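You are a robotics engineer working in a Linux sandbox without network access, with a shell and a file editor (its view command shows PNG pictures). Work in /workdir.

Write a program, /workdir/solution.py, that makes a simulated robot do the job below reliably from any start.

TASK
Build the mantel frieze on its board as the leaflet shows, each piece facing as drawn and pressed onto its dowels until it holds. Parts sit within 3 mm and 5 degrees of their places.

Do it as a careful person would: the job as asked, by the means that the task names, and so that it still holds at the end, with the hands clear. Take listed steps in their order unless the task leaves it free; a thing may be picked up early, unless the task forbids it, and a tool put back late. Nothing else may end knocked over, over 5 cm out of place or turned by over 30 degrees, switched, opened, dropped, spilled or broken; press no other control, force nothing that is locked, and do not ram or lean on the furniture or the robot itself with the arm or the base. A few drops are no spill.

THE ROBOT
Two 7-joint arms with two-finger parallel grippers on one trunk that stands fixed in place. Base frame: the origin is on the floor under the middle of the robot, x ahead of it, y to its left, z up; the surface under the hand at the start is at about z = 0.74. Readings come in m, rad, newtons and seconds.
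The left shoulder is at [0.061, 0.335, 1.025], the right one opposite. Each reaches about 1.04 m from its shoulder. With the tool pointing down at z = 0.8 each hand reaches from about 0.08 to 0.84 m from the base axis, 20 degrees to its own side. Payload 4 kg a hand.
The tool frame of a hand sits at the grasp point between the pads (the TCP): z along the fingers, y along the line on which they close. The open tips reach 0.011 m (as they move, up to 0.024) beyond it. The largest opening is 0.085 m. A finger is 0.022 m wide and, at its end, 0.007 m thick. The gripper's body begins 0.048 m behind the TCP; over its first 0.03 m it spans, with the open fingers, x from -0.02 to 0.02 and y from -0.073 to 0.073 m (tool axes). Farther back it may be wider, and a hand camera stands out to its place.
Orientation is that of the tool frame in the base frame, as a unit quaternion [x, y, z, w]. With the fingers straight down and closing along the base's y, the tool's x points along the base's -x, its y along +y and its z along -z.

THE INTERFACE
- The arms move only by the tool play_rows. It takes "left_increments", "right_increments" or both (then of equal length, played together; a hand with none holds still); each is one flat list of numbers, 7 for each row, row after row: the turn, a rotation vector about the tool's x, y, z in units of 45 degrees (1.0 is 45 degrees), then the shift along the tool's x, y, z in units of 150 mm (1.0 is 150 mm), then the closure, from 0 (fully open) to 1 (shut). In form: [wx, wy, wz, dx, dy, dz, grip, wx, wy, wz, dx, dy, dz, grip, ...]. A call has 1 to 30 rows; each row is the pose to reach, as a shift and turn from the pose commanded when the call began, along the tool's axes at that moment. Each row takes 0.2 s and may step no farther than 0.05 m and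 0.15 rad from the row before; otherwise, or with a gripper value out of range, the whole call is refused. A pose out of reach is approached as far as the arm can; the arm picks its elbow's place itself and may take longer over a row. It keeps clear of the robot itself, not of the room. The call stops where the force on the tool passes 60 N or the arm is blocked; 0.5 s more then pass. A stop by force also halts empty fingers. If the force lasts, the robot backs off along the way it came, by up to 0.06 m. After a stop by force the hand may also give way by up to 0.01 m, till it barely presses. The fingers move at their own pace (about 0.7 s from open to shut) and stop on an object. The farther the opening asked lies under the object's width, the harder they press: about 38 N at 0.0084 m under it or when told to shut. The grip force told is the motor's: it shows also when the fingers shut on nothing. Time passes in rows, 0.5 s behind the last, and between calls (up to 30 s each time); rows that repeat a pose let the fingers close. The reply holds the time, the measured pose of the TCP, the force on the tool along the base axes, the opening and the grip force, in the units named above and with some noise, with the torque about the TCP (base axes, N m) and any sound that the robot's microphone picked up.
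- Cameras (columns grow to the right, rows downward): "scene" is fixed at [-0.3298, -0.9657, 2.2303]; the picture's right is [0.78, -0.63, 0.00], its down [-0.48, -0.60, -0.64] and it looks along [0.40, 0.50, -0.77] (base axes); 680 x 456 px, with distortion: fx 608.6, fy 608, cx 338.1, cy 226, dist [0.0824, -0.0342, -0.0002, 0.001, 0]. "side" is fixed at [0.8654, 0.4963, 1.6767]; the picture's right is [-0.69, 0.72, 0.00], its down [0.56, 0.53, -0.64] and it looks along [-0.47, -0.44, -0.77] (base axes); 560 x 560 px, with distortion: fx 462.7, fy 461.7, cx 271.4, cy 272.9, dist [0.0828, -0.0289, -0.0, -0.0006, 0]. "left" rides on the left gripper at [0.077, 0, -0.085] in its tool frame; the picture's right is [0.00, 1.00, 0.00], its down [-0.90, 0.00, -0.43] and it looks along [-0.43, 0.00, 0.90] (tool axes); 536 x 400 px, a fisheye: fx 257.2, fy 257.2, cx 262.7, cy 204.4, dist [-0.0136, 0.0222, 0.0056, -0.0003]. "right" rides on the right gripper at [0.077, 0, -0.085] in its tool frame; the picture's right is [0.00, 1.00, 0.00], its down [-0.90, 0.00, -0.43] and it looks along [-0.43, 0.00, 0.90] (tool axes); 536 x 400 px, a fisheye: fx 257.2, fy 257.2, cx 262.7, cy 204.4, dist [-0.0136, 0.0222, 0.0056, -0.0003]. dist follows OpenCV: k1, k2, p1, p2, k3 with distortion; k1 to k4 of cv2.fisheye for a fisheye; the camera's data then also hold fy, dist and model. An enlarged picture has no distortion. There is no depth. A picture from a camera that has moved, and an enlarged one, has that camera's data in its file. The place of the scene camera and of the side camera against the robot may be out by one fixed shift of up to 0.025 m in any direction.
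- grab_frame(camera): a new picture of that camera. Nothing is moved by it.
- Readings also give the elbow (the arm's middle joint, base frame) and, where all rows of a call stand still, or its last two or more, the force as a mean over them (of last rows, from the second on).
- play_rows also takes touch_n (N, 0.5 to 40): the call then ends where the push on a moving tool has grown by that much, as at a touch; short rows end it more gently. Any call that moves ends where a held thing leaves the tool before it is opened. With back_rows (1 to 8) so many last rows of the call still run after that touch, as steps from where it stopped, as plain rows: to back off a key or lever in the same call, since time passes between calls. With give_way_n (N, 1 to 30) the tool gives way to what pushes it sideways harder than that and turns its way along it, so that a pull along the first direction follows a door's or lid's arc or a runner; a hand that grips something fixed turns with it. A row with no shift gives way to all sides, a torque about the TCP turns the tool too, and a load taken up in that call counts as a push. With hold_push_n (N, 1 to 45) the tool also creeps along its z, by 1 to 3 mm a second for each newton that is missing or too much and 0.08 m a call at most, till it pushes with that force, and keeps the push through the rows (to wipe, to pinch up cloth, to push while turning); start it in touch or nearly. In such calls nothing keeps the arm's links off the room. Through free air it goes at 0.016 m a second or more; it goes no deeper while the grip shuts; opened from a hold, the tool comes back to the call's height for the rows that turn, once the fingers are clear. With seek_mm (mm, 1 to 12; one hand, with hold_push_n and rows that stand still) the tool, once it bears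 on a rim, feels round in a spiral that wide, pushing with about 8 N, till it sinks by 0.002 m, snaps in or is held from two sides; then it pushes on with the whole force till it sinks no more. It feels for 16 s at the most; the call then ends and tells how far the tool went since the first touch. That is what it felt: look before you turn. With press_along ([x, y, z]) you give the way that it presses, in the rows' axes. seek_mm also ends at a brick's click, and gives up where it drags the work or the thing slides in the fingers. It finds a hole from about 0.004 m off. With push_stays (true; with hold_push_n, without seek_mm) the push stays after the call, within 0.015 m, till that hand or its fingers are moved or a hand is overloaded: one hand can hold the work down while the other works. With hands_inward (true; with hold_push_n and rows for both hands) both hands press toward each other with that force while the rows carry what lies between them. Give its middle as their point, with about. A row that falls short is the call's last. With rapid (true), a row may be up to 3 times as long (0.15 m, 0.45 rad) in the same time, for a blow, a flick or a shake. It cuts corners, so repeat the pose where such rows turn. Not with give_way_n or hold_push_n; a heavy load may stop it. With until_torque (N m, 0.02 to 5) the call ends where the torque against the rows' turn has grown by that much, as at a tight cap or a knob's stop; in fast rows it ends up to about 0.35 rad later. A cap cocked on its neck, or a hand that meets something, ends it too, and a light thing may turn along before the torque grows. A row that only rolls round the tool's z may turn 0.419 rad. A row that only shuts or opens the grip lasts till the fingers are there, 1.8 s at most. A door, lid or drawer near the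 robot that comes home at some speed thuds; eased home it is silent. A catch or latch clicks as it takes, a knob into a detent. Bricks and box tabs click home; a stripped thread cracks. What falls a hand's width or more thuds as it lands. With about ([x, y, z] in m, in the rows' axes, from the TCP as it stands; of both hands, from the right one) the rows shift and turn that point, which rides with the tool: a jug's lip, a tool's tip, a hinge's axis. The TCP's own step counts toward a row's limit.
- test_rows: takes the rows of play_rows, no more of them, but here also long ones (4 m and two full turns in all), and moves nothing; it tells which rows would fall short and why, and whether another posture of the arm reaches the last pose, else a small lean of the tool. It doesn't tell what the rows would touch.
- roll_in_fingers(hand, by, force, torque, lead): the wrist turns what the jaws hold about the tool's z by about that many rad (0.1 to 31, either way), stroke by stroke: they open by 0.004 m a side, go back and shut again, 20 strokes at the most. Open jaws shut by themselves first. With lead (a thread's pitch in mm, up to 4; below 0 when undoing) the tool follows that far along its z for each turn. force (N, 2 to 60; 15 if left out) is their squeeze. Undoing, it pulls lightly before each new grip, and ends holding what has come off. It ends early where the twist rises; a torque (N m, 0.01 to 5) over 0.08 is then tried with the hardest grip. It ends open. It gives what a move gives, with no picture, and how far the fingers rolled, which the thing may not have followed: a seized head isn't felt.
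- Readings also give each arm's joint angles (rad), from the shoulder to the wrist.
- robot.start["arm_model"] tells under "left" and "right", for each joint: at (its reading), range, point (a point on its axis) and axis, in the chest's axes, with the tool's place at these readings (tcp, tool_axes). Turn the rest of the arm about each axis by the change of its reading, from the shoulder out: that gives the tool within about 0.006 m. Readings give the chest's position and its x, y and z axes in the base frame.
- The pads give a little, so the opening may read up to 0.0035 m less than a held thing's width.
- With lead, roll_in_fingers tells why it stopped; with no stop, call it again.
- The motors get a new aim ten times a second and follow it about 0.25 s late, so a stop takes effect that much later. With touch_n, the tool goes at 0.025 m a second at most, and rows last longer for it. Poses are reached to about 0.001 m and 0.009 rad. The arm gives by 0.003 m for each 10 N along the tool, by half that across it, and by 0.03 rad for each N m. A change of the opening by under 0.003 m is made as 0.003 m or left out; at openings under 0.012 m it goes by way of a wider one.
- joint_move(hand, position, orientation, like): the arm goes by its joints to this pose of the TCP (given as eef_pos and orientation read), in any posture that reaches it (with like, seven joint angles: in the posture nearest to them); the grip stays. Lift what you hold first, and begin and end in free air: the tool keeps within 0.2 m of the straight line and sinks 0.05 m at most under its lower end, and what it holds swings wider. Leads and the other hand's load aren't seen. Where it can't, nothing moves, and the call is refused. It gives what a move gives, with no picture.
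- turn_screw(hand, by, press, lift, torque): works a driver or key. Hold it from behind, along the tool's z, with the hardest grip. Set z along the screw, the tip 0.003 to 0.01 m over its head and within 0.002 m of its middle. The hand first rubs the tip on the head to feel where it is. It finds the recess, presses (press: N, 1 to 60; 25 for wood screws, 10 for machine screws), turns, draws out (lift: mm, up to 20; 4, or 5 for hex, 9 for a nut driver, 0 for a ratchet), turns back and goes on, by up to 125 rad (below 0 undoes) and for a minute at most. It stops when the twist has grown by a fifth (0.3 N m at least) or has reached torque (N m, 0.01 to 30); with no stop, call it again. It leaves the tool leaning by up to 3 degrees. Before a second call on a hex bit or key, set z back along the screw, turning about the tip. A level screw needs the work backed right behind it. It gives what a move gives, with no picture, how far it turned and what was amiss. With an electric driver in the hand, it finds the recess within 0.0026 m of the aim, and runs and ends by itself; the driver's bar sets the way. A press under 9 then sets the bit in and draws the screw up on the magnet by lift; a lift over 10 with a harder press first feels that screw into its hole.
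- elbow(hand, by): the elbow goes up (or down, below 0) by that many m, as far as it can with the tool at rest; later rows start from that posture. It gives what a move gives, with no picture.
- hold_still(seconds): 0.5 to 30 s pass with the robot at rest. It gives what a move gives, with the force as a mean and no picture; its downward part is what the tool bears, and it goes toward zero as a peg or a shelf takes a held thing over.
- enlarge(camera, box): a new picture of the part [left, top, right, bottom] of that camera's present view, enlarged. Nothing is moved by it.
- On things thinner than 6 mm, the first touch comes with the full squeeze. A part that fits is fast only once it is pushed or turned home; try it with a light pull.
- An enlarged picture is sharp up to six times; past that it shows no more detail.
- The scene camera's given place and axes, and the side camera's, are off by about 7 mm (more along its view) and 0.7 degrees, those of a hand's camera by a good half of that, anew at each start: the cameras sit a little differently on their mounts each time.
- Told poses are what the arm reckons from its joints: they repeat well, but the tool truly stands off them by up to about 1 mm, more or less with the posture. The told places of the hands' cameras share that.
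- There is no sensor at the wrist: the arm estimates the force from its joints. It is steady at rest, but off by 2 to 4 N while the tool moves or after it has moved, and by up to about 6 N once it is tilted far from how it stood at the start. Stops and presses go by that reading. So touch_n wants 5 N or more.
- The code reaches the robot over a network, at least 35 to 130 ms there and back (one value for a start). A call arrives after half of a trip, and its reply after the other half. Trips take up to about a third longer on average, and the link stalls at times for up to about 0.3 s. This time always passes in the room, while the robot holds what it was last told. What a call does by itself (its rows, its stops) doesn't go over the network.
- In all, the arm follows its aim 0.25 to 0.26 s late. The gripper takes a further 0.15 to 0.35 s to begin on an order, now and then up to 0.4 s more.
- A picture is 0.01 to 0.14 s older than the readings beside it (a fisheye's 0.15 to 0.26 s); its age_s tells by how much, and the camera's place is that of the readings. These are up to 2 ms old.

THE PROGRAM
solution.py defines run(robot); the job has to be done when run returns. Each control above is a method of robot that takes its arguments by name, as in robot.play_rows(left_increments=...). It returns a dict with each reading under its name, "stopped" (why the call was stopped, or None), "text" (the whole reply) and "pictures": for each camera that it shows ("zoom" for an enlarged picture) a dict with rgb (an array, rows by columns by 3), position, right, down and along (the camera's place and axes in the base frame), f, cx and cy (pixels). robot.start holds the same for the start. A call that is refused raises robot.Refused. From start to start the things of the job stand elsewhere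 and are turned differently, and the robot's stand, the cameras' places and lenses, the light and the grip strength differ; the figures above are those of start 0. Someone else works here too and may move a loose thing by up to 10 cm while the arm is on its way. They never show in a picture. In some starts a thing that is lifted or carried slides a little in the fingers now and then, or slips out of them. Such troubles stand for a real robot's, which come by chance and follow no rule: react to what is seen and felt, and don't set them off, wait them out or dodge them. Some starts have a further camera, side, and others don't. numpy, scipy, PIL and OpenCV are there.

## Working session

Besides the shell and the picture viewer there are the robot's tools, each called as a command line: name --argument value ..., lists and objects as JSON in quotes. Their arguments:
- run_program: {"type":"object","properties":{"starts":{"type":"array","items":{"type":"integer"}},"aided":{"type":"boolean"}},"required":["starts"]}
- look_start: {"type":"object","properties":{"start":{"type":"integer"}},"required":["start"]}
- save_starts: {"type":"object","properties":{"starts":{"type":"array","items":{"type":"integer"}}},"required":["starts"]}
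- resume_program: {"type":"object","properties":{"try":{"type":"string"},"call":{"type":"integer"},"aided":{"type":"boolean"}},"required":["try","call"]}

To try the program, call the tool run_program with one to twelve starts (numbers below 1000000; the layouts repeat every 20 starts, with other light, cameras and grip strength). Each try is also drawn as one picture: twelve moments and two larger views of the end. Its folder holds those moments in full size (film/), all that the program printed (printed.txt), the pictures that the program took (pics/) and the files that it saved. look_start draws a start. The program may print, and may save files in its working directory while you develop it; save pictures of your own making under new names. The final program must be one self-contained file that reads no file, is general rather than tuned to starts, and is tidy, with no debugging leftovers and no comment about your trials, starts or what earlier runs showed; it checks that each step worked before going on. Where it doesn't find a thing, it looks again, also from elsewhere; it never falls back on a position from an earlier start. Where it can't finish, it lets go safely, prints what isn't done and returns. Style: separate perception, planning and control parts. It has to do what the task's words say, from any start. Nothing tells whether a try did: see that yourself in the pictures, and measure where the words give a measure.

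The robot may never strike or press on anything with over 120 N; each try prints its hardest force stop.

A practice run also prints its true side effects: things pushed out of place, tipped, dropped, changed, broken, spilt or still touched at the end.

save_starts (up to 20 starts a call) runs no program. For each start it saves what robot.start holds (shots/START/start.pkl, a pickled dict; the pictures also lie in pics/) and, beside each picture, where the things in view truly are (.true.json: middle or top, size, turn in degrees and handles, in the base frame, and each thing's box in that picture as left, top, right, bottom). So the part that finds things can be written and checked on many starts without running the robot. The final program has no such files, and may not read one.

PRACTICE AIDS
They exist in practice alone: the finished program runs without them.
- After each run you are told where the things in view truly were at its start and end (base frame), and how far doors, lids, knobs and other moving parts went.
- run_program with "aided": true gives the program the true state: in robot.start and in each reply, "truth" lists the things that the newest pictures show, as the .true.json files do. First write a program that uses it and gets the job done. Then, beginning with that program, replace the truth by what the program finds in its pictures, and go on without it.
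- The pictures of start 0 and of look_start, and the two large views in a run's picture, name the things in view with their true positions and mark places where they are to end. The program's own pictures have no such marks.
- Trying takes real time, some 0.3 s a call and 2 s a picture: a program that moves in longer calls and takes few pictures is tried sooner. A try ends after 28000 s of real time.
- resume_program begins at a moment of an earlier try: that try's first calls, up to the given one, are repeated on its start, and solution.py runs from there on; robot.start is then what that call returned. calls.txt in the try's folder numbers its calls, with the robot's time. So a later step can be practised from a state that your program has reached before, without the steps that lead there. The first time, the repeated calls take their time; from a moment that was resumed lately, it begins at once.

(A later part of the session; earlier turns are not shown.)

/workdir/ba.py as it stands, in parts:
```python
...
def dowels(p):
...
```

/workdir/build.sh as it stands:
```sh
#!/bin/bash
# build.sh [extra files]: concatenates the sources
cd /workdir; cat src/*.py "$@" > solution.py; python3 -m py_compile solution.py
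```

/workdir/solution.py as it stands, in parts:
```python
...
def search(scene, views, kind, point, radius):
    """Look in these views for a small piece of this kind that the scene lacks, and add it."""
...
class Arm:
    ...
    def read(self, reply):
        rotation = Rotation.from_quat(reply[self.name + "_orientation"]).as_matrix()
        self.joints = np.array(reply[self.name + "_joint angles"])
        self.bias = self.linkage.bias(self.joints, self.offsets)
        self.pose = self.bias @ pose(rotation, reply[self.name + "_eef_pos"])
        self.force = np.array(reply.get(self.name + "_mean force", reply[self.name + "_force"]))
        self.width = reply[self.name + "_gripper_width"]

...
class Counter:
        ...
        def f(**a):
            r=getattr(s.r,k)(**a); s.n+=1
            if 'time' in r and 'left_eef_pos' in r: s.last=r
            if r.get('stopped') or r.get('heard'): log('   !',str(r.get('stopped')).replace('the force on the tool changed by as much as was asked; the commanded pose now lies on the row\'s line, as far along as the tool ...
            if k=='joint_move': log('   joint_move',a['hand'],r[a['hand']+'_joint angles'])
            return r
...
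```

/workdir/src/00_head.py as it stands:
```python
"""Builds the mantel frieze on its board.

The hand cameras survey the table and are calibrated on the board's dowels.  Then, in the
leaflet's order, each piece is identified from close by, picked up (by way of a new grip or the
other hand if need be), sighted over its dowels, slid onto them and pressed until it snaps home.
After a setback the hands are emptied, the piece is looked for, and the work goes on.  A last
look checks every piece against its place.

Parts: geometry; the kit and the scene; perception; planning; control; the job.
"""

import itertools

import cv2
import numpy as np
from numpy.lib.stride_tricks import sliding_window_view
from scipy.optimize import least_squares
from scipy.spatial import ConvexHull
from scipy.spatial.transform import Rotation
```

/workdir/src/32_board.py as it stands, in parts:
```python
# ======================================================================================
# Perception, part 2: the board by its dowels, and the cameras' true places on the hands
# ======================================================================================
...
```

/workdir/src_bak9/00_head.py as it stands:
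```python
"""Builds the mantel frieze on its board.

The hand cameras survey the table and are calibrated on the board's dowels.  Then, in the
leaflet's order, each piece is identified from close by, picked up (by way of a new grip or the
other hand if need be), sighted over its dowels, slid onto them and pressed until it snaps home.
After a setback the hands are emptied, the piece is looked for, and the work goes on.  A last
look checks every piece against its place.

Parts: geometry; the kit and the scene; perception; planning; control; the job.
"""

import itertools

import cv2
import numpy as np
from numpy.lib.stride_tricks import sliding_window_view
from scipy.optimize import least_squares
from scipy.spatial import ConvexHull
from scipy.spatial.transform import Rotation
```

```bash
cd /workdir && python3 - <<'E'
p='src/00_head.py'; s=open(p).read()
s=s.replace('''The hand cameras survey the table and are calibrated on the board's dowels.  Then, in the
leaflet's order, each piece is identified from close by, picked up (by way of a new grip or the
other hand if need be), sighted over its dowels, slid onto them and pressed until it snaps home.
''','''The hand cameras survey the table, and each is calibrated with its arm on the board's dowels.  Then,
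in the leaflet's order, each piece is identified from close by, picked up (by way of a new grip or
the other hand if need be), sighted over its dowels, slid onto them and pressed until it snaps home.
''')
open(p,'w').write(s)
p='src/32_board.py'; s=open(p).read()
s=s.replace("# Perception, part 2: the board by its dowels, and the cameras' true places on the hands","# Perception, part 2: the board by its dowels, and the true places of the hands and their cameras")
open(p,'w').write(s)
E
./build.sh; python3 - <<'E'
import ast,re,collections
s=open('/workdir/solution.py').read(); t=ast.parse(s)
words=collections.Counter(re.findall(r'[A-Za-z_]\w*',s))
for n in ast.walk(t):
    if isinstance(n,(ast.FunctionDef,ast.ClassDef)) and words[n.name]<2: print('unused def',n.name)
    if isinstance(n,ast.Name) and isinstance(n.ctx,ast.Store) and words[n.id]<2: print('unused name',n.id,n.lineno)
    if isinstance(n,ast.Attribute) and isinstance(n.ctx,ast.Store) and words[n.attr]<2: print('unused attr',n.attr,n.lineno)
    if isinstance(n,ast.FunctionDef):
        loads={x.id for x in ast.walk(n) if isinstance(x,ast.Name) and isinstance(x.ctx,ast.Load)}
        for x in ast.walk(n):
            if isinstance(x,ast.Name) and isinstance(x.ctx,ast.Store) and x.id not in loads and x.id!='_': print('unused local',n.name,x.id)
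        for a in n.args.args:
            if a.arg not in loads and a.arg!='self': print('unused arg',n.name,a.arg)
print([l for l in s.split('\n') if re.search(r'open\(|pickle|truth|trial|debug|start \d|imwrite',l)])
print(len(s.split('\n')), max(map(len,s.split('\n'))))
E
grep -n "print(" solution.py; rm -rf src_bak10; cp -r src src_bak10
```

```text
[]
2865 110
2854:                    print(f"While clearing the hands: {setback}.")
2860:        print(job.build())
2863:        print(f"Not finished: {reason}. Still to be fitted: {missing}.")
```

run_program --starts '[177,178,179,180,181,182,183,184,185,186,187,188]'

```text
start 177: the program ran to its end; ended at 1418 s after 752 calls; force stops 0; side effects: none; picture: runs/059_start177/film.png
truly, at the start (base frame, m): grooved block middle [0.481, 0.3, 0.748], turned -166.0 degrees; grooved block middle [0.59, 0.264, 0.748], turned 46.0 degrees; grooved block middle [0.688, 0.339, 0.748], turned -99.0 degrees; grooved block middle [0.605, 0.428, 0.748], turned -172.0 degrees; round rosette middle [0.771, 0.281, 0.747], turned -77.0 degrees; round rosette middle [0.524, 0.383, 0.747], turned -23.0 degrees; round rosette middle [0.441, 0.429, 0.747], turned -177.0 degrees; dark flat band middle [0.416, -0.123, 0.751], turned -95.0 degrees; toothed strip middle [0.817, -0.331, 0.748], turned 20.0 degrees; toothed strip middle [0.604, -0.326, 0.748], turned -10.0 degrees; toothed strip middle [0.73, -0.507, 0.748], turned 48.0 degrees; toothed strip middle [0.65, -0.454, 0.748], turned -57.0 degrees; rounded moulding middle [0.467, 0.014, 0.753], turned -90.0 degrees; tall block middle [0.444, -0.428, 0.747], turned -105.0 degrees; tall block middle [0.53, -0.315, 0.747], turned 60.0 degrees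; tall block middle [0.728, -0.288, 0.757], turned -1.0 degrees
truly, at the end (base frame, m): grooved block middle [0.651, 0.129, 0.767], turned -90.0 degrees; grooved block middle [0.652, 0.009, 0.767], turned -90.0 degrees; grooved block middle [0.652, -0.231, 0.767], turned -90.0 degrees; grooved block middle [0.652, -0.111, 0.767], turned -90.0 degrees; round rosette middle [0.651, 0.069, 0.765], turned -103.0 degrees; round rosette middle [0.652, -0.051, 0.765], turned -40.0 degrees; round rosette middle [0.652, -0.171, 0.765], turned -135.0 degrees; dark flat band middle [0.609, -0.051, 0.769], turned -90.0 degrees; toothed strip middle [0.59, 0.129, 0.766], turned -90.0 degrees; toothed strip middle [0.59, -0.231, 0.766], turned -90.0 degrees; toothed strip middle [0.59, 0.009, 0.766], turned -90.0 degrees; toothed strip middle [0.59, -0.111, 0.766], turned -90.0 degrees; rounded moulding middle [0.695, -0.05, 0.771], turned -90.0 degrees; tall block middle [0.711, 0.13, 0.775], turned -90.0 degrees; tall block middle [0.711, -0.23, 0.775], turned -90.0 degrees; tall block middle [0.711, 0.01, 0.775], turned 90.0 degrees
The frieze is built: every piece holds, and is seen in its place.

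start 178: the program ran to its end; ended at 1434 s after 734 calls; force stops 0; side effects: none; picture: runs/059_start178/film.png
truly, at the start (base frame, m): grooved block middle [0.637, 0.295, 0.748], turned 64.0 degrees; grooved block middle [0.429, 0.251, 0.748], turned 165.0 degrees; grooved block middle [0.655, 0.466, 0.748], turned -84.0 degrees; grooved block middle [0.434, 0.436, 0.748], turned 121.0 degrees; round rosette middle [0.751, 0.243, 0.747], turned -145.0 degrees; round rosette middle [0.393, 0.349, 0.747], turned -119.0 degrees; round rosette middle [0.578, 0.386, 0.747], turned 16.0 degrees; dark flat band middle [0.379, -0.034, 0.751], turned -90.0 degrees; toothed strip middle [0.457, -0.38, 0.748], turned 8.0 degrees; toothed strip middle [0.772, -0.338, 0.748], turned -1.0 degrees; toothed strip middle [0.537, -0.355, 0.748], turned 1.0 degrees; toothed strip middle [0.681, -0.322, 0.748], turned 82.0 degrees; rounded moulding middle [0.416, -0.05, 0.753], turned -90.0 degrees; tall block middle [0.377, -0.308, 0.747], turned 82.0 degrees; tall block middle [0.56, -0.464, 0.747], turned -28.0 degrees; tall block middle [0.466, -0.542, 0.747], turned -64.0 degrees
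truly, at the end (base frame, m): grooved block middle [0.602, -0.23, 0.767], turned -90.0 degrees; grooved block middle [0.602, 0.13, 0.767], turned -90.0 degrees; grooved block middle [0.602, -0.11, 0.767], turned -90.0 degrees; grooved block middle [0.602, 0.01, 0.767], turned -90.0 degrees; round rosette middle [0.602, -0.17, 0.765], turned -171.0 degrees; round rosette middle [0.602, 0.07, 0.765], turned -121.0 degrees; round rosette middle [0.602, -0.05, 0.765], turned -14.0 degrees; dark flat band middle [0.559, -0.05, 0.769], turned -90.0 degrees; toothed strip middle [0.54, -0.23, 0.766], turned -90.0 degrees; toothed strip middle [0.54, 0.01, 0.766], turned -90.0 degrees; toothed strip middle [0.54, -0.11, 0.766], turned -90.0 degrees; toothed strip middle [0.54, 0.13, 0.766], turned -90.0 degrees; rounded moulding middle [0.645, -0.05, 0.771], turned -90.0 degrees; tall block middle [0.661, -0.11, 0.775], turned -90.0 degrees; tall block middle [0.661, 0.01, 0.775], turned 90.0 degrees; tall block middle [0.661, 0.13, 0.775], turned -90.0 degrees
The frieze is built: every piece holds, and is seen in its place.

start 179: the program ran to its end; ended at 1523 s after 825 calls; force stops 0; side effects: none; picture: runs/059_start179/film.png
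truly, at the start (base frame, m): grooved block middle [0.331, 0.515, 0.748], turned -38.0 degrees; grooved block middle [0.416, 0.393, 0.748], turned 171.0 degrees; grooved block middle [0.624, 0.59, 0.748], turned 12.0 degrees; grooved block middle [0.584, 0.423, 0.748], turned 90.0 degrees; round rosette middle [0.306, 0.389, 0.747], turned 109.0 degrees; round rosette middle [0.462, 0.604, 0.747], turned 1.0 degrees; round rosette middle [0.732, 0.389, 0.747], turned 85.0 degrees; dark flat band middle [0.304, 0.11, 0.751], turned -90.0 degrees; toothed strip middle [0.505, -0.407, 0.748], turned 42.0 degrees; toothed strip middle [0.38, -0.211, 0.748], turned -70.0 degrees; toothed strip middle [0.615, -0.323, 0.748], turned -157.0 degrees; toothed strip middle [0.419, -0.345, 0.748], turned 47.0 degrees; rounded moulding middle [0.366, 0.1, 0.753], turned -90.0 degrees; tall block middle [0.31, -0.18, 0.747], turned -101.0 degrees; tall block middle [0.494, -0.21, 0.747], turned 179.0 degrees; tall block middle [0.692, -0.409, 0.747], turned 88.0 degrees
truly, at the end (base frame, m): grooved block middle [0.552, -0.081, 0.767], turned -90.0 degrees; grooved block middle [0.552, 0.279, 0.767], turned -90.0 degrees; grooved block middle [0.552, 0.159, 0.767], turned -90.0 degrees; grooved block middle [0.552, 0.039, 0.767], turned -90.0 degrees; round rosette middle [0.552, -0.021, 0.765], turned 46.0 degrees; round rosette middle [0.552, 0.099, 0.765], turned -57.0 degrees; round rosette middle [0.552, 0.219, 0.765], turned 54.0 degrees; dark flat band middle [0.509, 0.099, 0.769], turned -90.0 degrees; toothed strip middle [0.49, 0.159, 0.766], turned -90.0 degrees; toothed strip middle [0.49, -0.081, 0.766], turned -90.0 degrees; toothed strip middle [0.49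, 0.279, 0.766], turned -90.0 degrees; toothed strip middle [0.49, 0.039, 0.766], turned -90.0 degrees; rounded moulding middle [0.595, 0.099, 0.771], turned -90.0 degrees; tall block middle [0.611, 0.04, 0.775], turned -90.0 degrees; tall block middle [0.611, -0.08, 0.775], turned 90.0 degrees; tall block middle [0.611, 0.16, 0.775], turned 90.0 degrees
The frieze is built: every piece holds, and is seen in its place.

start 180: the program ran to its end; ended at 1388 s after 729 calls; force stops 0; side effects: none; picture: runs/059_start180/film.png
truly, at the start (base frame, m): grooved block middle [0.431, 0.452, 0.748], turned 136.0 degrees; grooved block middle [0.504, 0.3, 0.748], turned -140.0 degrees; grooved block middle [0.604, 0.337, 0.748], turned 129.0 degrees; grooved block middle [0.641, 0.247, 0.748], turned 71.0 degrees; round rosette middle [0.4, 0.275, 0.747], turned -64.0 degrees; round rosette middle [0.327, 0.229, 0.747], turned 8.0 degrees; round rosette middle [0.354, 0.353, 0.747], turned -95.0 degrees; dark flat band middle [0.314, -0.102, 0.751], turned -86.0 degrees; toothed strip middle [0.403, -0.549, 0.748], turned -167.0 degrees; toothed strip middle [0.606, -0.428, 0.748], turned 157.0 degrees; toothed strip middle [0.514, -0.381, 0.748], turned 69.0 degrees; toothed strip middle [0.509, -0.468, 0.748], turned 102.0 degrees; rounded moulding middle [0.364, -0.044, 0.753], turned -89.0 degrees; tall block middle [0.71, -0.381, 0.747], turned 68.0 degrees; tall block middle [0.415, -0.344, 0.747], turned 162.0 degrees; tall block middle [0.403, -0.448, 0.747], turned -140.0 degrees
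truly, at the end (base frame, m): grooved block middle [0.552, -0.23, 0.767], turned -90.0 degrees; grooved block middle [0.552, 0.01, 0.767], turned -90.0 degrees; grooved block middle [0.552, 0.13, 0.767], turned -90.0 degrees; grooved block middle [0.552, -0.11, 0.767], turned -90.0 degrees; round rosette middle [0.552, 0.07, 0.765], turned -63.0 degrees; round rosette middle [0.552, -0.17, 0.765], turned -22.0 degrees; round rosette middle [0.552, -0.05, 0.765], turned -133.0 degrees; dark flat band middle [0.509, -0.05, 0.769], turned -90.0 degrees; toothed strip middle [0.49, -0.23, 0.766], turned -90.0 degrees; toothed strip middle [0.49, -0.11, 0.766], turned -90.0 degrees; toothed strip middle [0.49, 0.13, 0.766], turned -90.0 degrees; toothed strip middle [0.49, 0.01, 0.766], turned -90.0 degrees; rounded moulding middle [0.596, -0.05, 0.771], turned -90.0 degrees; tall block middle [0.611, -0.23, 0.775], turned 90.0 degrees; tall block middle [0.611, 0.01, 0.775], turned -90.0 degrees; tall block middle [0.611, 0.13, 0.775], turned -90.0 degrees
The frieze is built: every piece holds, and is seen in its place.

start 181: the program ran to its end; ended at 1356 s after 725 calls; force stops 0; side effects: none; picture: runs/059_start181/film.png
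truly, at the start (base frame, m): grooved block middle [0.501, 0.645, 0.748], turned -91.0 degrees; grooved block middle [0.55, 0.392, 0.748], turned -90.0 degrees; grooved block middle [0.738, 0.544, 0.748], turned 102.0 degrees; grooved block middle [0.745, 0.384, 0.748], turned -132.0 degrees; round rosette middle [0.409, 0.365, 0.747], turned 1.0 degrees; round rosette middle [0.654, 0.441, 0.747], turned -125.0 degrees; round rosette middle [0.6, 0.576, 0.747], turned 9.0 degrees; dark flat band middle [0.36, 0.075, 0.751], turned -89.0 degrees; toothed strip middle [0.581, -0.319, 0.748], turned 64.0 degrees; toothed strip middle [0.7, -0.191, 0.748], turned -123.0 degrees; toothed strip middle [0.427, -0.397, 0.748], turned -28.0 degrees; toothed strip middle [0.631, -0.171, 0.748], turned 6.0 degrees; rounded moulding middle [0.408, 0.08, 0.753], turned -91.0 degrees; tall block middle [0.574, -0.157, 0.747], turned -105.0 degrees; tall block middle [0.511, -0.21, 0.747], turned 176.0 degrees; tall block middle [0.503, -0.365, 0.747], turned 48.0 degrees
truly, at the end (base frame, m): grooved block middle [0.602, -0.081, 0.767], turned -90.0 degrees; grooved block middle [0.602, 0.279, 0.767], turned -90.0 degrees; grooved block middle [0.602, 0.039, 0.767], turned -90.0 degrees; grooved block middle [0.602, 0.159, 0.767], turned -90.0 degrees; round rosette middle [0.602, -0.021, 0.765], turned 5.0 degrees; round rosette middle [0.602, 0.099, 0.765], turned -159.0 degrees; round rosette middle [0.602, 0.219, 0.765], turned -24.0 degrees; dark flat band middle [0.559, 0.099, 0.769], turned -90.0 degrees; toothed strip middle [0.54, 0.159, 0.766], turned -90.0 degrees; toothed strip middle [0.54, 0.039, 0.766], turned -90.0 degrees; toothed strip middle [0.54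, 0.279, 0.766], turned -90.0 degrees; toothed strip middle [0.54, -0.081, 0.766], turned -90.0 degrees; rounded moulding middle [0.646, 0.099, 0.771], turned -90.0 degrees; tall block middle [0.661, -0.081, 0.775], turned -90.0 degrees; tall block middle [0.661, 0.279, 0.775], turned -90.0 degrees; tall block middle [0.661, 0.159, 0.775], turned -90.0 degrees
The frieze is built: every piece holds, and is seen in its place.

start 182: the program ran to its end; ended at 1574 s after 810 calls; force stops 0; side effects: none; picture: runs/059_start182/film.png
truly, at the start (base frame, m): grooved block middle [0.692, 0.363, 0.748], turned -139.0 degrees; grooved block middle [0.546, 0.347, 0.748], turned -10.0 degrees; grooved block middle [0.453, 0.288, 0.748], turned -7.0 degrees; grooved block middle [0.642, 0.472, 0.748], turned 165.0 degrees; round rosette middle [0.373, 0.219, 0.747], turned 49.0 degrees; round rosette middle [0.391, 0.413, 0.747], turned 83.0 degrees; round rosette middle [0.634, 0.225, 0.747], turned 132.0 degrees; dark flat band middle [0.323, -0.085, 0.751], turned -91.0 degrees; toothed strip middle [0.625, -0.543, 0.748], turned -124.0 degrees; toothed strip middle [0.356, -0.415, 0.748], turned 88.0 degrees; toothed strip middle [0.314, -0.432, 0.748], turned 88.0 degrees; toothed strip middle [0.741, -0.344, 0.748], turned 142.0 degrees; rounded moulding middle [0.366, -0.05, 0.753], turned -90.0 degrees; tall block middle [0.497, -0.477, 0.747], turned 38.0 degrees; tall block middle [0.424, -0.366, 0.747], turned 152.0 degrees; tall block middle [0.394, -0.493, 0.747], turned 76.0 degrees
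truly, at the end (base frame, m): grooved block middle [0.552, 0.13, 0.767], turned -90.0 degrees; grooved block middle [0.552, 0.01, 0.767], turned -90.0 degrees; grooved block middle [0.552, -0.11, 0.767], turned -90.0 degrees; grooved block middle [0.552, -0.23, 0.767], turned -90.0 degrees; round rosette middle [0.552, -0.17, 0.765], turned 20.0 degrees; round rosette middle [0.552, 0.07, 0.765], turned 53.0 degrees; round rosette middle [0.552, -0.05, 0.765], turned 104.0 degrees; dark flat band middle [0.509, -0.05, 0.769], turned -90.0 degrees; toothed strip middle [0.49, -0.23, 0.766], turned -90.0 degrees; toothed strip middle [0.49, 0.01, 0.766], turned -90.0 degrees; toothed strip middle [0.49, 0.13, 0.766], turned -90.0 degrees; toothed strip middle [0.49, -0.11, 0.766], turned -90.0 degrees; rounded moulding middle [0.596, -0.05, 0.771], turned -90.0 degrees; tall block middle [0.611, -0.11, 0.775], turned 90.0 degrees; tall block middle [0.611, 0.01, 0.775], turned -90.0 degrees; tall block middle [0.611, 0.13, 0.775], turned -90.0 degrees
The frieze is built: every piece holds, and is seen in its place.

start 183: the program ran to its end; ended at 1359 s after 734 calls; force stops 0; side effects: none; picture: runs/059_start183/film.png
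truly, at the start (base frame, m): grooved block middle [0.594, 0.531, 0.748], turned 18.0 degrees; grooved block middle [0.371, 0.387, 0.748], turned 169.0 degrees; grooved block middle [0.487, 0.384, 0.748], turned -69.0 degrees; grooved block middle [0.704, 0.41, 0.748], turned -107.0 degrees; round rosette middle [0.291, 0.392, 0.747], turned -36.0 degrees; round rosette middle [0.438, 0.586, 0.747], turned 177.0 degrees; round rosette middle [0.358, 0.517, 0.747], turned 130.0 degrees; dark flat band middle [0.26, 0.061, 0.751], turned -90.0 degrees; toothed strip middle [0.632, -0.22, 0.748], turned -41.0 degrees; toothed strip middle [0.244, -0.187, 0.748], turned 179.0 degrees; toothed strip middle [0.264, -0.293, 0.748], turned -177.0 degrees; toothed strip middle [0.557, -0.407, 0.748], turned 96.0 degrees; rounded moulding middle [0.302, 0.026, 0.753], turned -90.0 degrees; tall block middle [0.442, -0.279, 0.747], turned -125.0 degrees; tall block middle [0.351, -0.276, 0.747], turned 174.0 degrees; tall block middle [0.348, -0.361, 0.747], turned 138.0 degrees
truly, at the end (base frame, m): grooved block middle [0.502, -0.13, 0.767], turned -90.0 degrees; grooved block middle [0.502, 0.11, 0.767], turned -90.0 degrees; grooved block middle [0.502, 0.23, 0.767], turned -90.0 degrees; grooved block middle [0.502, -0.01, 0.767], turned -90.0 degrees; round rosette middle [0.502, -0.07, 0.765], turned -37.0 degrees; round rosette middle [0.502, 0.05, 0.765], turned 116.0 degrees; round rosette middle [0.502, 0.17, 0.765], turned 100.0 degrees; dark flat band middle [0.46, 0.05, 0.769], turned -90.0 degrees; toothed strip middle [0.44, -0.13, 0.766], turned -90.0 degrees; toothed strip middle [0.44, 0.23, 0.766], turned -90.0 degrees; toothed strip middle [0.44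, 0.11, 0.766], turned -90.0 degrees; toothed strip middle [0.44, -0.01, 0.766], turned -90.0 degrees; rounded moulding middle [0.546, 0.05, 0.771], turned -90.0 degrees; tall block middle [0.561, -0.13, 0.775], turned -90.0 degrees; tall block middle [0.561, 0.11, 0.775], turned -90.0 degrees; tall block middle [0.561, -0.01, 0.775], turned -90.0 degrees
The frieze is built: every piece holds, and is seen in its place.

start 184: the program ran to its end; ended at 1621 s after 841 calls; force stops 0; side effects: none; picture: runs/059_start184/film.png
truly, at the start (base frame, m): grooved block middle [0.343, 0.519, 0.748], turned 97.0 degrees; grooved block middle [0.445, 0.338, 0.748], turned -151.0 degrees; grooved block middle [0.463, 0.498, 0.748], turned 151.0 degrees; grooved block middle [0.689, 0.288, 0.748], turned -66.0 degrees; round rosette middle [0.332, 0.282, 0.747], turned 106.0 degrees; round rosette middle [0.559, 0.33, 0.747], turned 1.0 degrees; round rosette middle [0.634, 0.453, 0.747], turned -140.0 degrees; dark flat band middle [0.306, 0.012, 0.751], turned -87.0 degrees; toothed strip middle [0.386, -0.387, 0.748], turned 137.0 degrees; toothed strip middle [0.566, -0.321, 0.748], turned 69.0 degrees; toothed strip middle [0.366, -0.501, 0.748], turned -167.0 degrees; toothed strip middle [0.667, -0.296, 0.748], turned -27.0 degrees; rounded moulding middle [0.363, -0.001, 0.753], turned -90.0 degrees; tall block middle [0.481, -0.356, 0.747], turned -144.0 degrees; tall block middle [0.356, -0.306, 0.747], turned 105.0 degrees; tall block middle [0.573, -0.447, 0.747], turned 60.0 degrees
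truly, at the end (base frame, m): grooved block middle [0.552, -0.061, 0.767], turned -90.0 degrees; grooved block middle [0.552, 0.179, 0.767], turned -90.0 degrees; grooved block middle [0.552, 0.059, 0.767], turned -90.0 degrees; grooved block middle [0.552, -0.181, 0.767], turned -90.0 degrees; round rosette middle [0.552, -0.121, 0.765], turned 75.0 degrees; round rosette middle [0.552, -0.001, 0.765], turned -28.0 degrees; round rosette middle [0.552, 0.119, 0.765], turned -165.0 degrees; dark flat band middle [0.509, -0.001, 0.769], turned -90.0 degrees; toothed strip middle [0.49, 0.179, 0.766], turned -90.0 degrees; toothed strip middle [0.49, -0.061, 0.766], turned -90.0 degrees; toothed strip middle [0.49, 0.059, 0.766], turned -90.0 degrees; toothed strip middle [0.49, -0.181, 0.766], turned -90.0 degrees; rounded moulding middle [0.596, -0.001, 0.771], turned -90.0 degrees; tall block middle [0.611, 0.059, 0.775], turned 90.0 degrees; tall block middle [0.611, 0.179, 0.775], turned 90.0 degrees; tall block middle [0.611, -0.181, 0.775], turned -90.0 degrees
The frieze is built: every piece holds, and is seen in its place.

start 185: the program ran to its end; ended at 1513 s after 775 calls; force stops 0; side effects: none; picture: runs/059_start185/film.png
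truly, at the start (base frame, m): grooved block middle [0.747, 0.282, 0.748], turned -104.0 degrees; grooved block middle [0.397, 0.438, 0.748], turned 137.0 degrees; grooved block middle [0.44, 0.294, 0.748], turned -109.0 degrees; grooved block middle [0.547, 0.474, 0.748], turned 141.0 degrees; round rosette middle [0.283, 0.28, 0.747], turned -55.0 degrees; round rosette middle [0.3, 0.365, 0.747], turned 135.0 degrees; round rosette middle [0.707, 0.4, 0.747], turned 140.0 degrees; dark flat band middle [0.332, -0.018, 0.751], turned -90.0 degrees; toothed strip middle [0.375, -0.262, 0.748], turned 103.0 degrees; toothed strip middle [0.509, -0.332, 0.748], turned -89.0 degrees; toothed strip middle [0.562, -0.365, 0.748], turned 167.0 degrees; toothed strip middle [0.414, -0.497, 0.748], turned -168.0 degrees; rounded moulding middle [0.366, 0.0, 0.753], turned -90.0 degrees; tall block middle [0.488, -0.474, 0.747], turned -69.0 degrees; tall block middle [0.334, -0.336, 0.747], turned 133.0 degrees; tall block middle [0.718, -0.4, 0.747], turned 177.0 degrees
truly, at the end (base frame, m): grooved block middle [0.552, -0.181, 0.767], turned -90.0 degrees; grooved block middle [0.552, 0.059, 0.767], turned -90.0 degrees; grooved block middle [0.552, 0.179, 0.767], turned -90.0 degrees; grooved block middle [0.552, -0.061, 0.767], turned -90.0 degrees; round rosette middle [0.552, -0.121, 0.765], turned -75.0 degrees; round rosette middle [0.552, -0.001, 0.765], turned 105.0 degrees; round rosette middle [0.552, 0.119, 0.765], turned 104.0 degrees; dark flat band middle [0.509, -0.001, 0.769], turned -90.0 degrees; toothed strip middle [0.49, 0.179, 0.766], turned -90.0 degrees; toothed strip middle [0.49, -0.181, 0.766], turned -90.0 degrees; toothed strip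 middle [0.49, 0.059, 0.766], turned -90.0 degrees; toothed strip middle [0.49, -0.061, 0.766], turned -90.0 degrees; rounded moulding middle [0.596, -0.001, 0.771], turned -90.0 degrees; tall block middle [0.611, -0.181, 0.775], turned -90.0 degrees; tall block middle [0.611, -0.061, 0.775], turned -90.0 degrees; tall block middle [0.611, 0.179, 0.775], turned 90.0 degrees
The frieze is built: every piece holds, and is seen in its place.

start 186: the program ran to its end; ended at 1611 s after 842 calls; force stops 0; side effects: none; picture: runs/059_start186/film.png
truly, at the start (base frame, m): grooved block middle [0.528, 0.33, 0.748], turned -139.0 degrees; grooved block middle [0.648, 0.505, 0.748], turned 135.0 degrees; grooved block middle [0.809, 0.377, 0.748], turned -166.0 degrees; grooved block middle [0.705, 0.317, 0.748], turned 173.0 degrees; round rosette middle [0.619, 0.293, 0.747], turned -11.0 degrees; round rosette middle [0.811, 0.468, 0.747], turned 114.0 degrees; round rosette middle [0.547, 0.467, 0.747], turned -111.0 degrees; dark flat band middle [0.454, 0.006, 0.751], turned -93.0 degrees; toothed strip middle [0.507, -0.426, 0.748], turned -173.0 degrees; toothed strip middle [0.876, -0.381, 0.748], turned -19.0 degrees; toothed strip middle [0.699, -0.305, 0.748], turned 57.0 degrees; toothed strip middle [0.478, -0.381, 0.748], turned -169.0 degrees; rounded moulding middle [0.503, 0.021, 0.753], turned -91.0 degrees; tall block middle [0.619, -0.394, 0.747], turned 152.0 degrees; tall block middle [0.832, -0.287, 0.747], turned -102.0 degrees; tall block middle [0.495, -0.313, 0.747], turned -9.0 degrees
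truly, at the end (base frame, m): grooved block middle [0.702, 0.18, 0.767], turned -90.0 degrees; grooved block middle [0.702, -0.18, 0.767], turned -90.0 degrees; grooved block middle [0.702, -0.06, 0.767], turned -90.0 degrees; grooved block middle [0.702, 0.06, 0.767], turned -90.0 degrees; round rosette middle [0.702, 0.0, 0.765], turned -93.0 degrees; round rosette middle [0.702, -0.12, 0.765], turned 57.0 degrees; round rosette middle [0.702, 0.12, 0.765], turned -135.0 degrees; dark flat band middle [0.659, 0.0, 0.769], turned -90.0 degrees; toothed strip middle [0.64, -0.18, 0.766], turned -90.0 degrees; toothed strip middle [0.64, 0.18, 0.766], turned -90.0 degrees; toothed strip middle [0.64, 0.06, 0.766], turned -90.0 degrees; toothed strip middle [0.64, -0.06, 0.766], turned -90.0 degrees; rounded moulding middle [0.746, 0.0, 0.771], turned -90.0 degrees; tall block middle [0.761, -0.06, 0.775], turned -90.0 degrees; tall block middle [0.761, 0.06, 0.775], turned 90.0 degrees; tall block middle [0.761, -0.18, 0.775], turned 90.0 degrees
The frieze is built: every piece holds, and is seen in its place.

start 187: the program ran to its end; ended at 1625 s after 827 calls; force stops 0; side effects: none; picture: runs/059_start187/film.png
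truly, at the start (base frame, m): grooved block middle [0.484, 0.317, 0.748], turned 136.0 degrees; grooved block middle [0.624, 0.32, 0.748], turned 17.0 degrees; grooved block middle [0.573, 0.432, 0.748], turned -154.0 degrees; grooved block middle [0.286, 0.494, 0.748], turned 154.0 degrees; round rosette middle [0.286, 0.344, 0.747], turned 163.0 degrees; round rosette middle [0.401, 0.451, 0.747], turned 132.0 degrees; round rosette middle [0.398, 0.343, 0.747], turned -77.0 degrees; dark flat band middle [0.261, -0.025, 0.751], turned -90.0 degrees; toothed strip middle [0.421, -0.438, 0.748], turned 19.0 degrees; toothed strip middle [0.479, -0.296, 0.748], turned 22.0 degrees; toothed strip middle [0.572, -0.419, 0.748], turned 15.0 degrees; toothed strip middle [0.407, -0.297, 0.748], turned -118.0 degrees; rounded moulding middle [0.314, -0.032, 0.753], turned -90.0 degrees; tall block middle [0.34, -0.342, 0.747], turned -103.0 degrees; tall block middle [0.714, -0.309, 0.747], turned -19.0 degrees; tall block middle [0.589, -0.29, 0.747], turned -6.0 degrees
truly, at the end (base frame, m): grooved block middle [0.502, 0.18, 0.767], turned -90.0 degrees; grooved block middle [0.502, -0.18, 0.767], turned -90.0 degrees; grooved block middle [0.502, 0.06, 0.767], turned -90.0 degrees; grooved block middle [0.502, -0.06, 0.767], turned -90.0 degrees; round rosette middle [0.502, 0.0, 0.765], turned 135.0 degrees; round rosette middle [0.502, 0.12, 0.765], turned 104.0 degrees; round rosette middle [0.502, -0.12, 0.765], turned -104.0 degrees; dark flat band middle [0.459, 0.0, 0.769], turned -90.0 degrees; toothed strip middle [0.44, -0.06, 0.766], turned -90.0 degrees; toothed strip middle [0.44, -0.18, 0.766], turned -90.0 degrees; toothed strip middle [0.44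, 0.06, 0.766], turned -90.0 degrees; toothed strip middle [0.44, 0.18, 0.766], turned -90.0 degrees; rounded moulding middle [0.546, 0.0, 0.771], turned -90.0 degrees; tall block middle [0.561, 0.06, 0.775], turned -90.0 degrees; tall block middle [0.561, -0.18, 0.775], turned 90.0 degrees; tall block middle [0.561, -0.06, 0.775], turned 90.0 degrees
The frieze is built: every piece holds, and is seen in its place.

start 188: the program ran to its end; ended at 1394 s after 739 calls; force stops 0; side effects: none; picture: runs/059_start188/film.png
truly, at the start (base frame, m): grooved block middle [0.595, 0.401, 0.748], turned -24.0 degrees; grooved block middle [0.429, 0.41, 0.748], turned -48.0 degrees; grooved block middle [0.65, 0.495, 0.748], turned 106.0 degrees; grooved block middle [0.709, 0.393, 0.748], turned -57.0 degrees; round rosette middle [0.484, 0.613, 0.747], turned -94.0 degrees; round rosette middle [0.408, 0.598, 0.747], turned 118.0 degrees; round rosette middle [0.754, 0.612, 0.747], turned 84.0 degrees; dark flat band middle [0.422, 0.104, 0.751], turned -91.0 degrees; toothed strip middle [0.494, -0.249, 0.748], turned -139.0 degrees; toothed strip middle [0.426, -0.301, 0.748], turned 177.0 degrees; toothed strip middle [0.523, -0.339, 0.748], turned 139.0 degrees; toothed strip middle [0.689, -0.213, 0.748], turned -145.0 degrees; rounded moulding middle [0.464, 0.102, 0.753], turned -92.0 degrees; tall block middle [0.614, -0.343, 0.747], turned 3.0 degrees; tall block middle [0.867, -0.101, 0.747], turned 167.0 degrees; tall block middle [0.559, -0.178, 0.747], turned -72.0 degrees
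truly, at the end (base frame, m): grooved block middle [0.652, 0.039, 0.767], turned -90.0 degrees; grooved block middle [0.652, -0.081, 0.767], turned -90.0 degrees; grooved block middle [0.652, 0.159, 0.767], turned -90.0 degrees; grooved block middle [0.652, 0.279, 0.767], turned -90.0 degrees; round rosette middle [0.652, 0.099, 0.765], turned -156.0 degrees; round rosette middle [0.652, 0.219, 0.765], turned 89.0 degrees; round rosette middle [0.652, -0.021, 0.765], turned -7.0 degrees; dark flat band middle [0.609, 0.099, 0.769], turned -90.0 degrees; toothed strip middle [0.59, 0.039, 0.766], turned -90.0 degrees; toothed strip middle [0.59, -0.081, 0.766], turned -90.0 degrees; toothed strip middle [0.59, 0.159, 0.766], turned -90.0 degrees; toothed strip middle [0.59, 0.279, 0.766], turned -90.0 degrees; rounded moulding middle [0.696, 0.099, 0.771], turned -90.0 degrees; tall block middle [0.711, 0.039, 0.775], turned -90.0 degrees; tall block middle [0.711, 0.159, 0.775], turned -90.0 degrees; tall block middle [0.711, -0.081, 0.775], turned 90.0 degrees
The frieze is built: every piece holds, and is seen in its place.
```

```bash
cd /workdir && cp solution.py sol_059_clean.py && ls runs/059_start177 runs/059_start177/pics | tail -12; cat mont.py; head -5 runs/059_start177/calls.txt | cut -c1-200; tail -8 runs/059_start177/calls.txt | cut -c1-200
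cat > fin.py <<'E'
import sys,glob,cv2,numpy as np
run=sys.argv[1]; starts=sys.argv[2:]
rows=[]
for s in starts:
    fs=sorted(glob.glob(f'runs/{run}_start{s}/pics/*zoom*.png'),key=lambda f:int(f.split('/')[-1].split('_')[0]))[-3:]
    ims=[cv2.resize(cv2.imread(f),(440,360),interpolation=cv2.INTER_AREA) for f in fs]
    cv2.putText(ims[0],s,(5,25),0,0.9,(0,0,255),2)
    rows.append(np.hstack(ims))
cv2.imwrite('v/a.png',np.vstack(rows))
E
python3 fin.py 059 177 178 179 180
```

```text
781_zoom.json
781_zoom.png
784_zoom.json
784_zoom.png
785_zoom.json
785_zoom.png
801_zoom.json
801_zoom.png
804_zoom.json
804_zoom.png
806_zoom.json
806_zoom.png
import sys, cv2, numpy as np
def mont(files, out, cols, scale=1.0):
    ims=[cv2.imread(f) if isinstance(f,str) else f for f in files]
    ims=[cv2.resize(i,None,fx=scale,fy=scale,interpolation=cv2.INTER_CUBIC if scale>1 else cv2.INTER_AREA) for i in ims if i is not None]
    h=max(i.shape[0] for i in ims); w=max(i.shape[1] for i in ims)
    rows=(len(ims)+cols-1)//cols
    M=np.zeros((rows*h,cols*w,3),np.uint8)
    for k,i in enumerate(ims):
        M[(k//cols)*h:(k//cols)*h+i.shape[0],(k%cols)*w:(k%cols)*w+i.shape[1]]=i
    cv2.imwrite(out,M)
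if __name__=='__main__':
    mont(sys.argv[4:],sys.argv[1],int(sys.argv[2]),float(sys.argv[3]))
1 7.6 s play_rows
2 10.8 s play_rows
3 15.4 s play_rows
4 20.0 s play_rows
5 24.6 s play_rows
745 1379.7 s play_rows
746 1379.8 s enlarge
747 1383.6 s play_rows
748 1383.7 s enlarge
749 1387.4 s play_rows
750 1387.5 s enlarge
751 1416.5 s play_rows
752 1417.5 s play_rows
```

View /workdir/v/a.png

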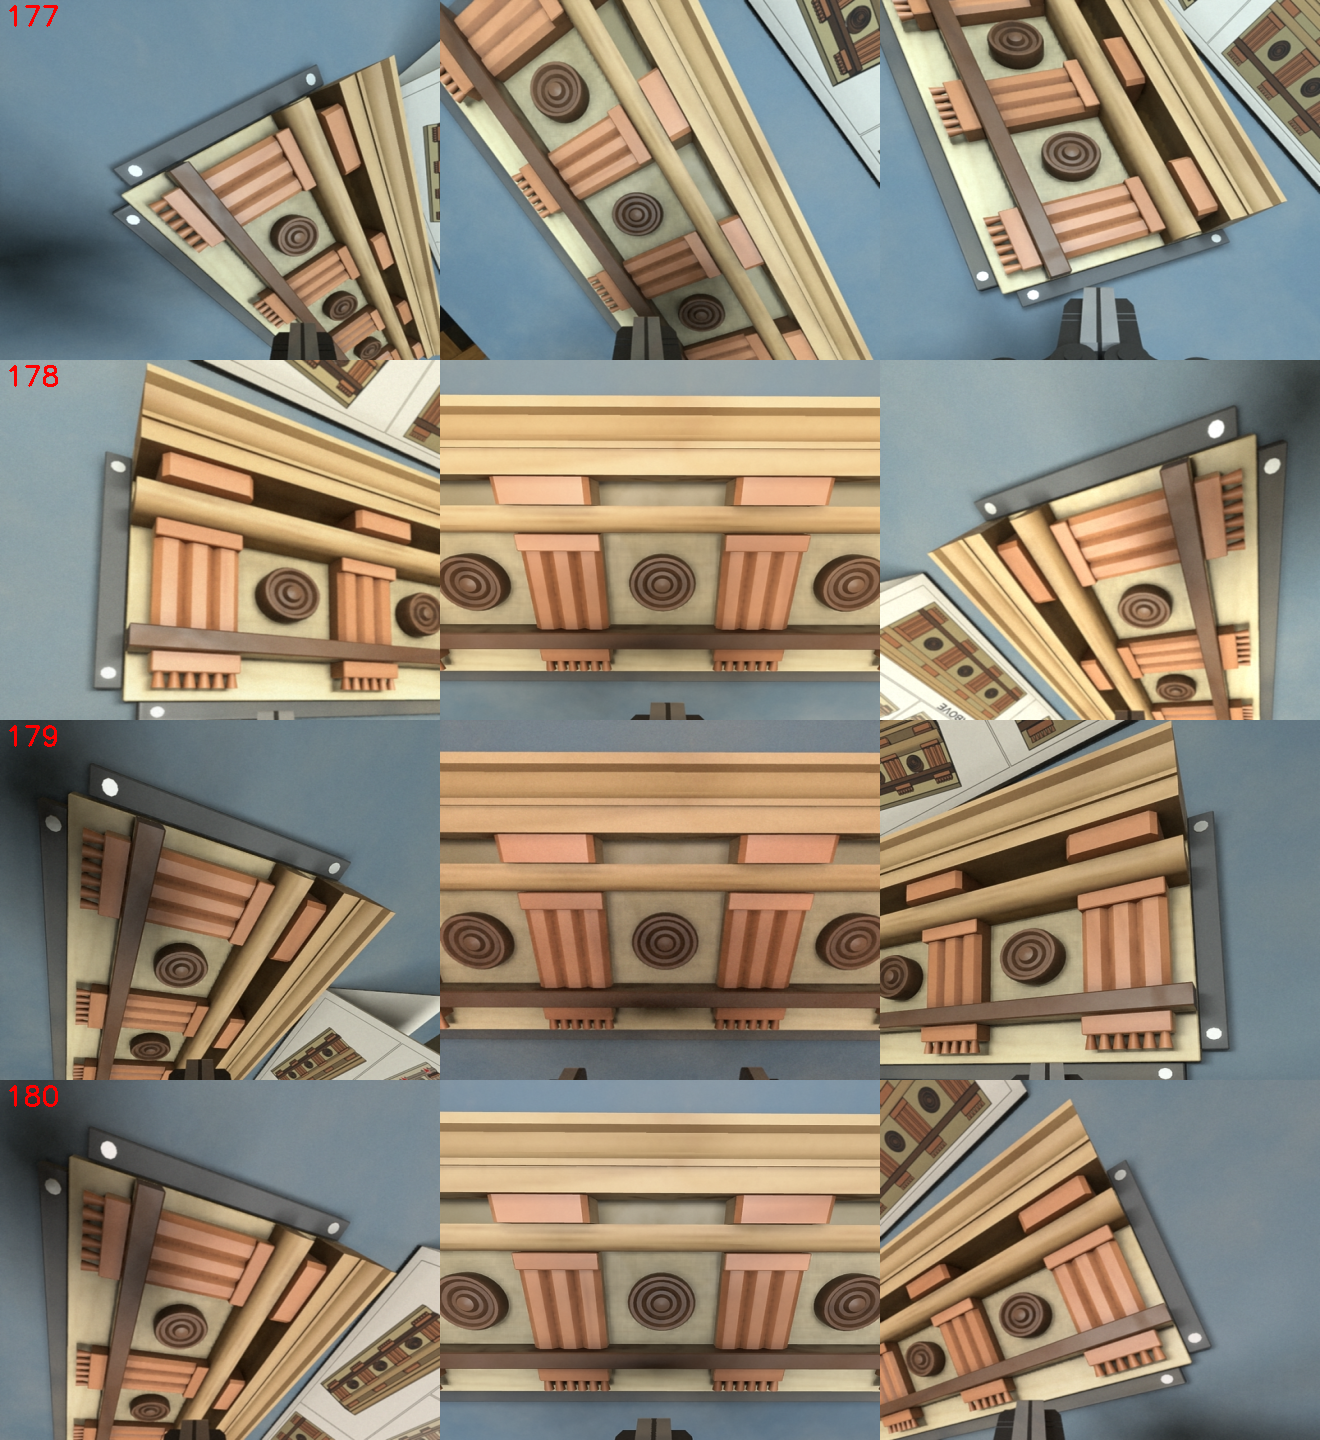

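```bash
cd /workdir && python3 fin.py 059 181 182 183 184 && cp v/a.png v/b.png && python3 fin.py 059 185 186 187 188; cut -d' ' -f4- runs/059_start18[2467]/calls.txt | sort | uniq -c | sort -rn | head
```

```text
   2642 play_rows
    678 enlarge
```

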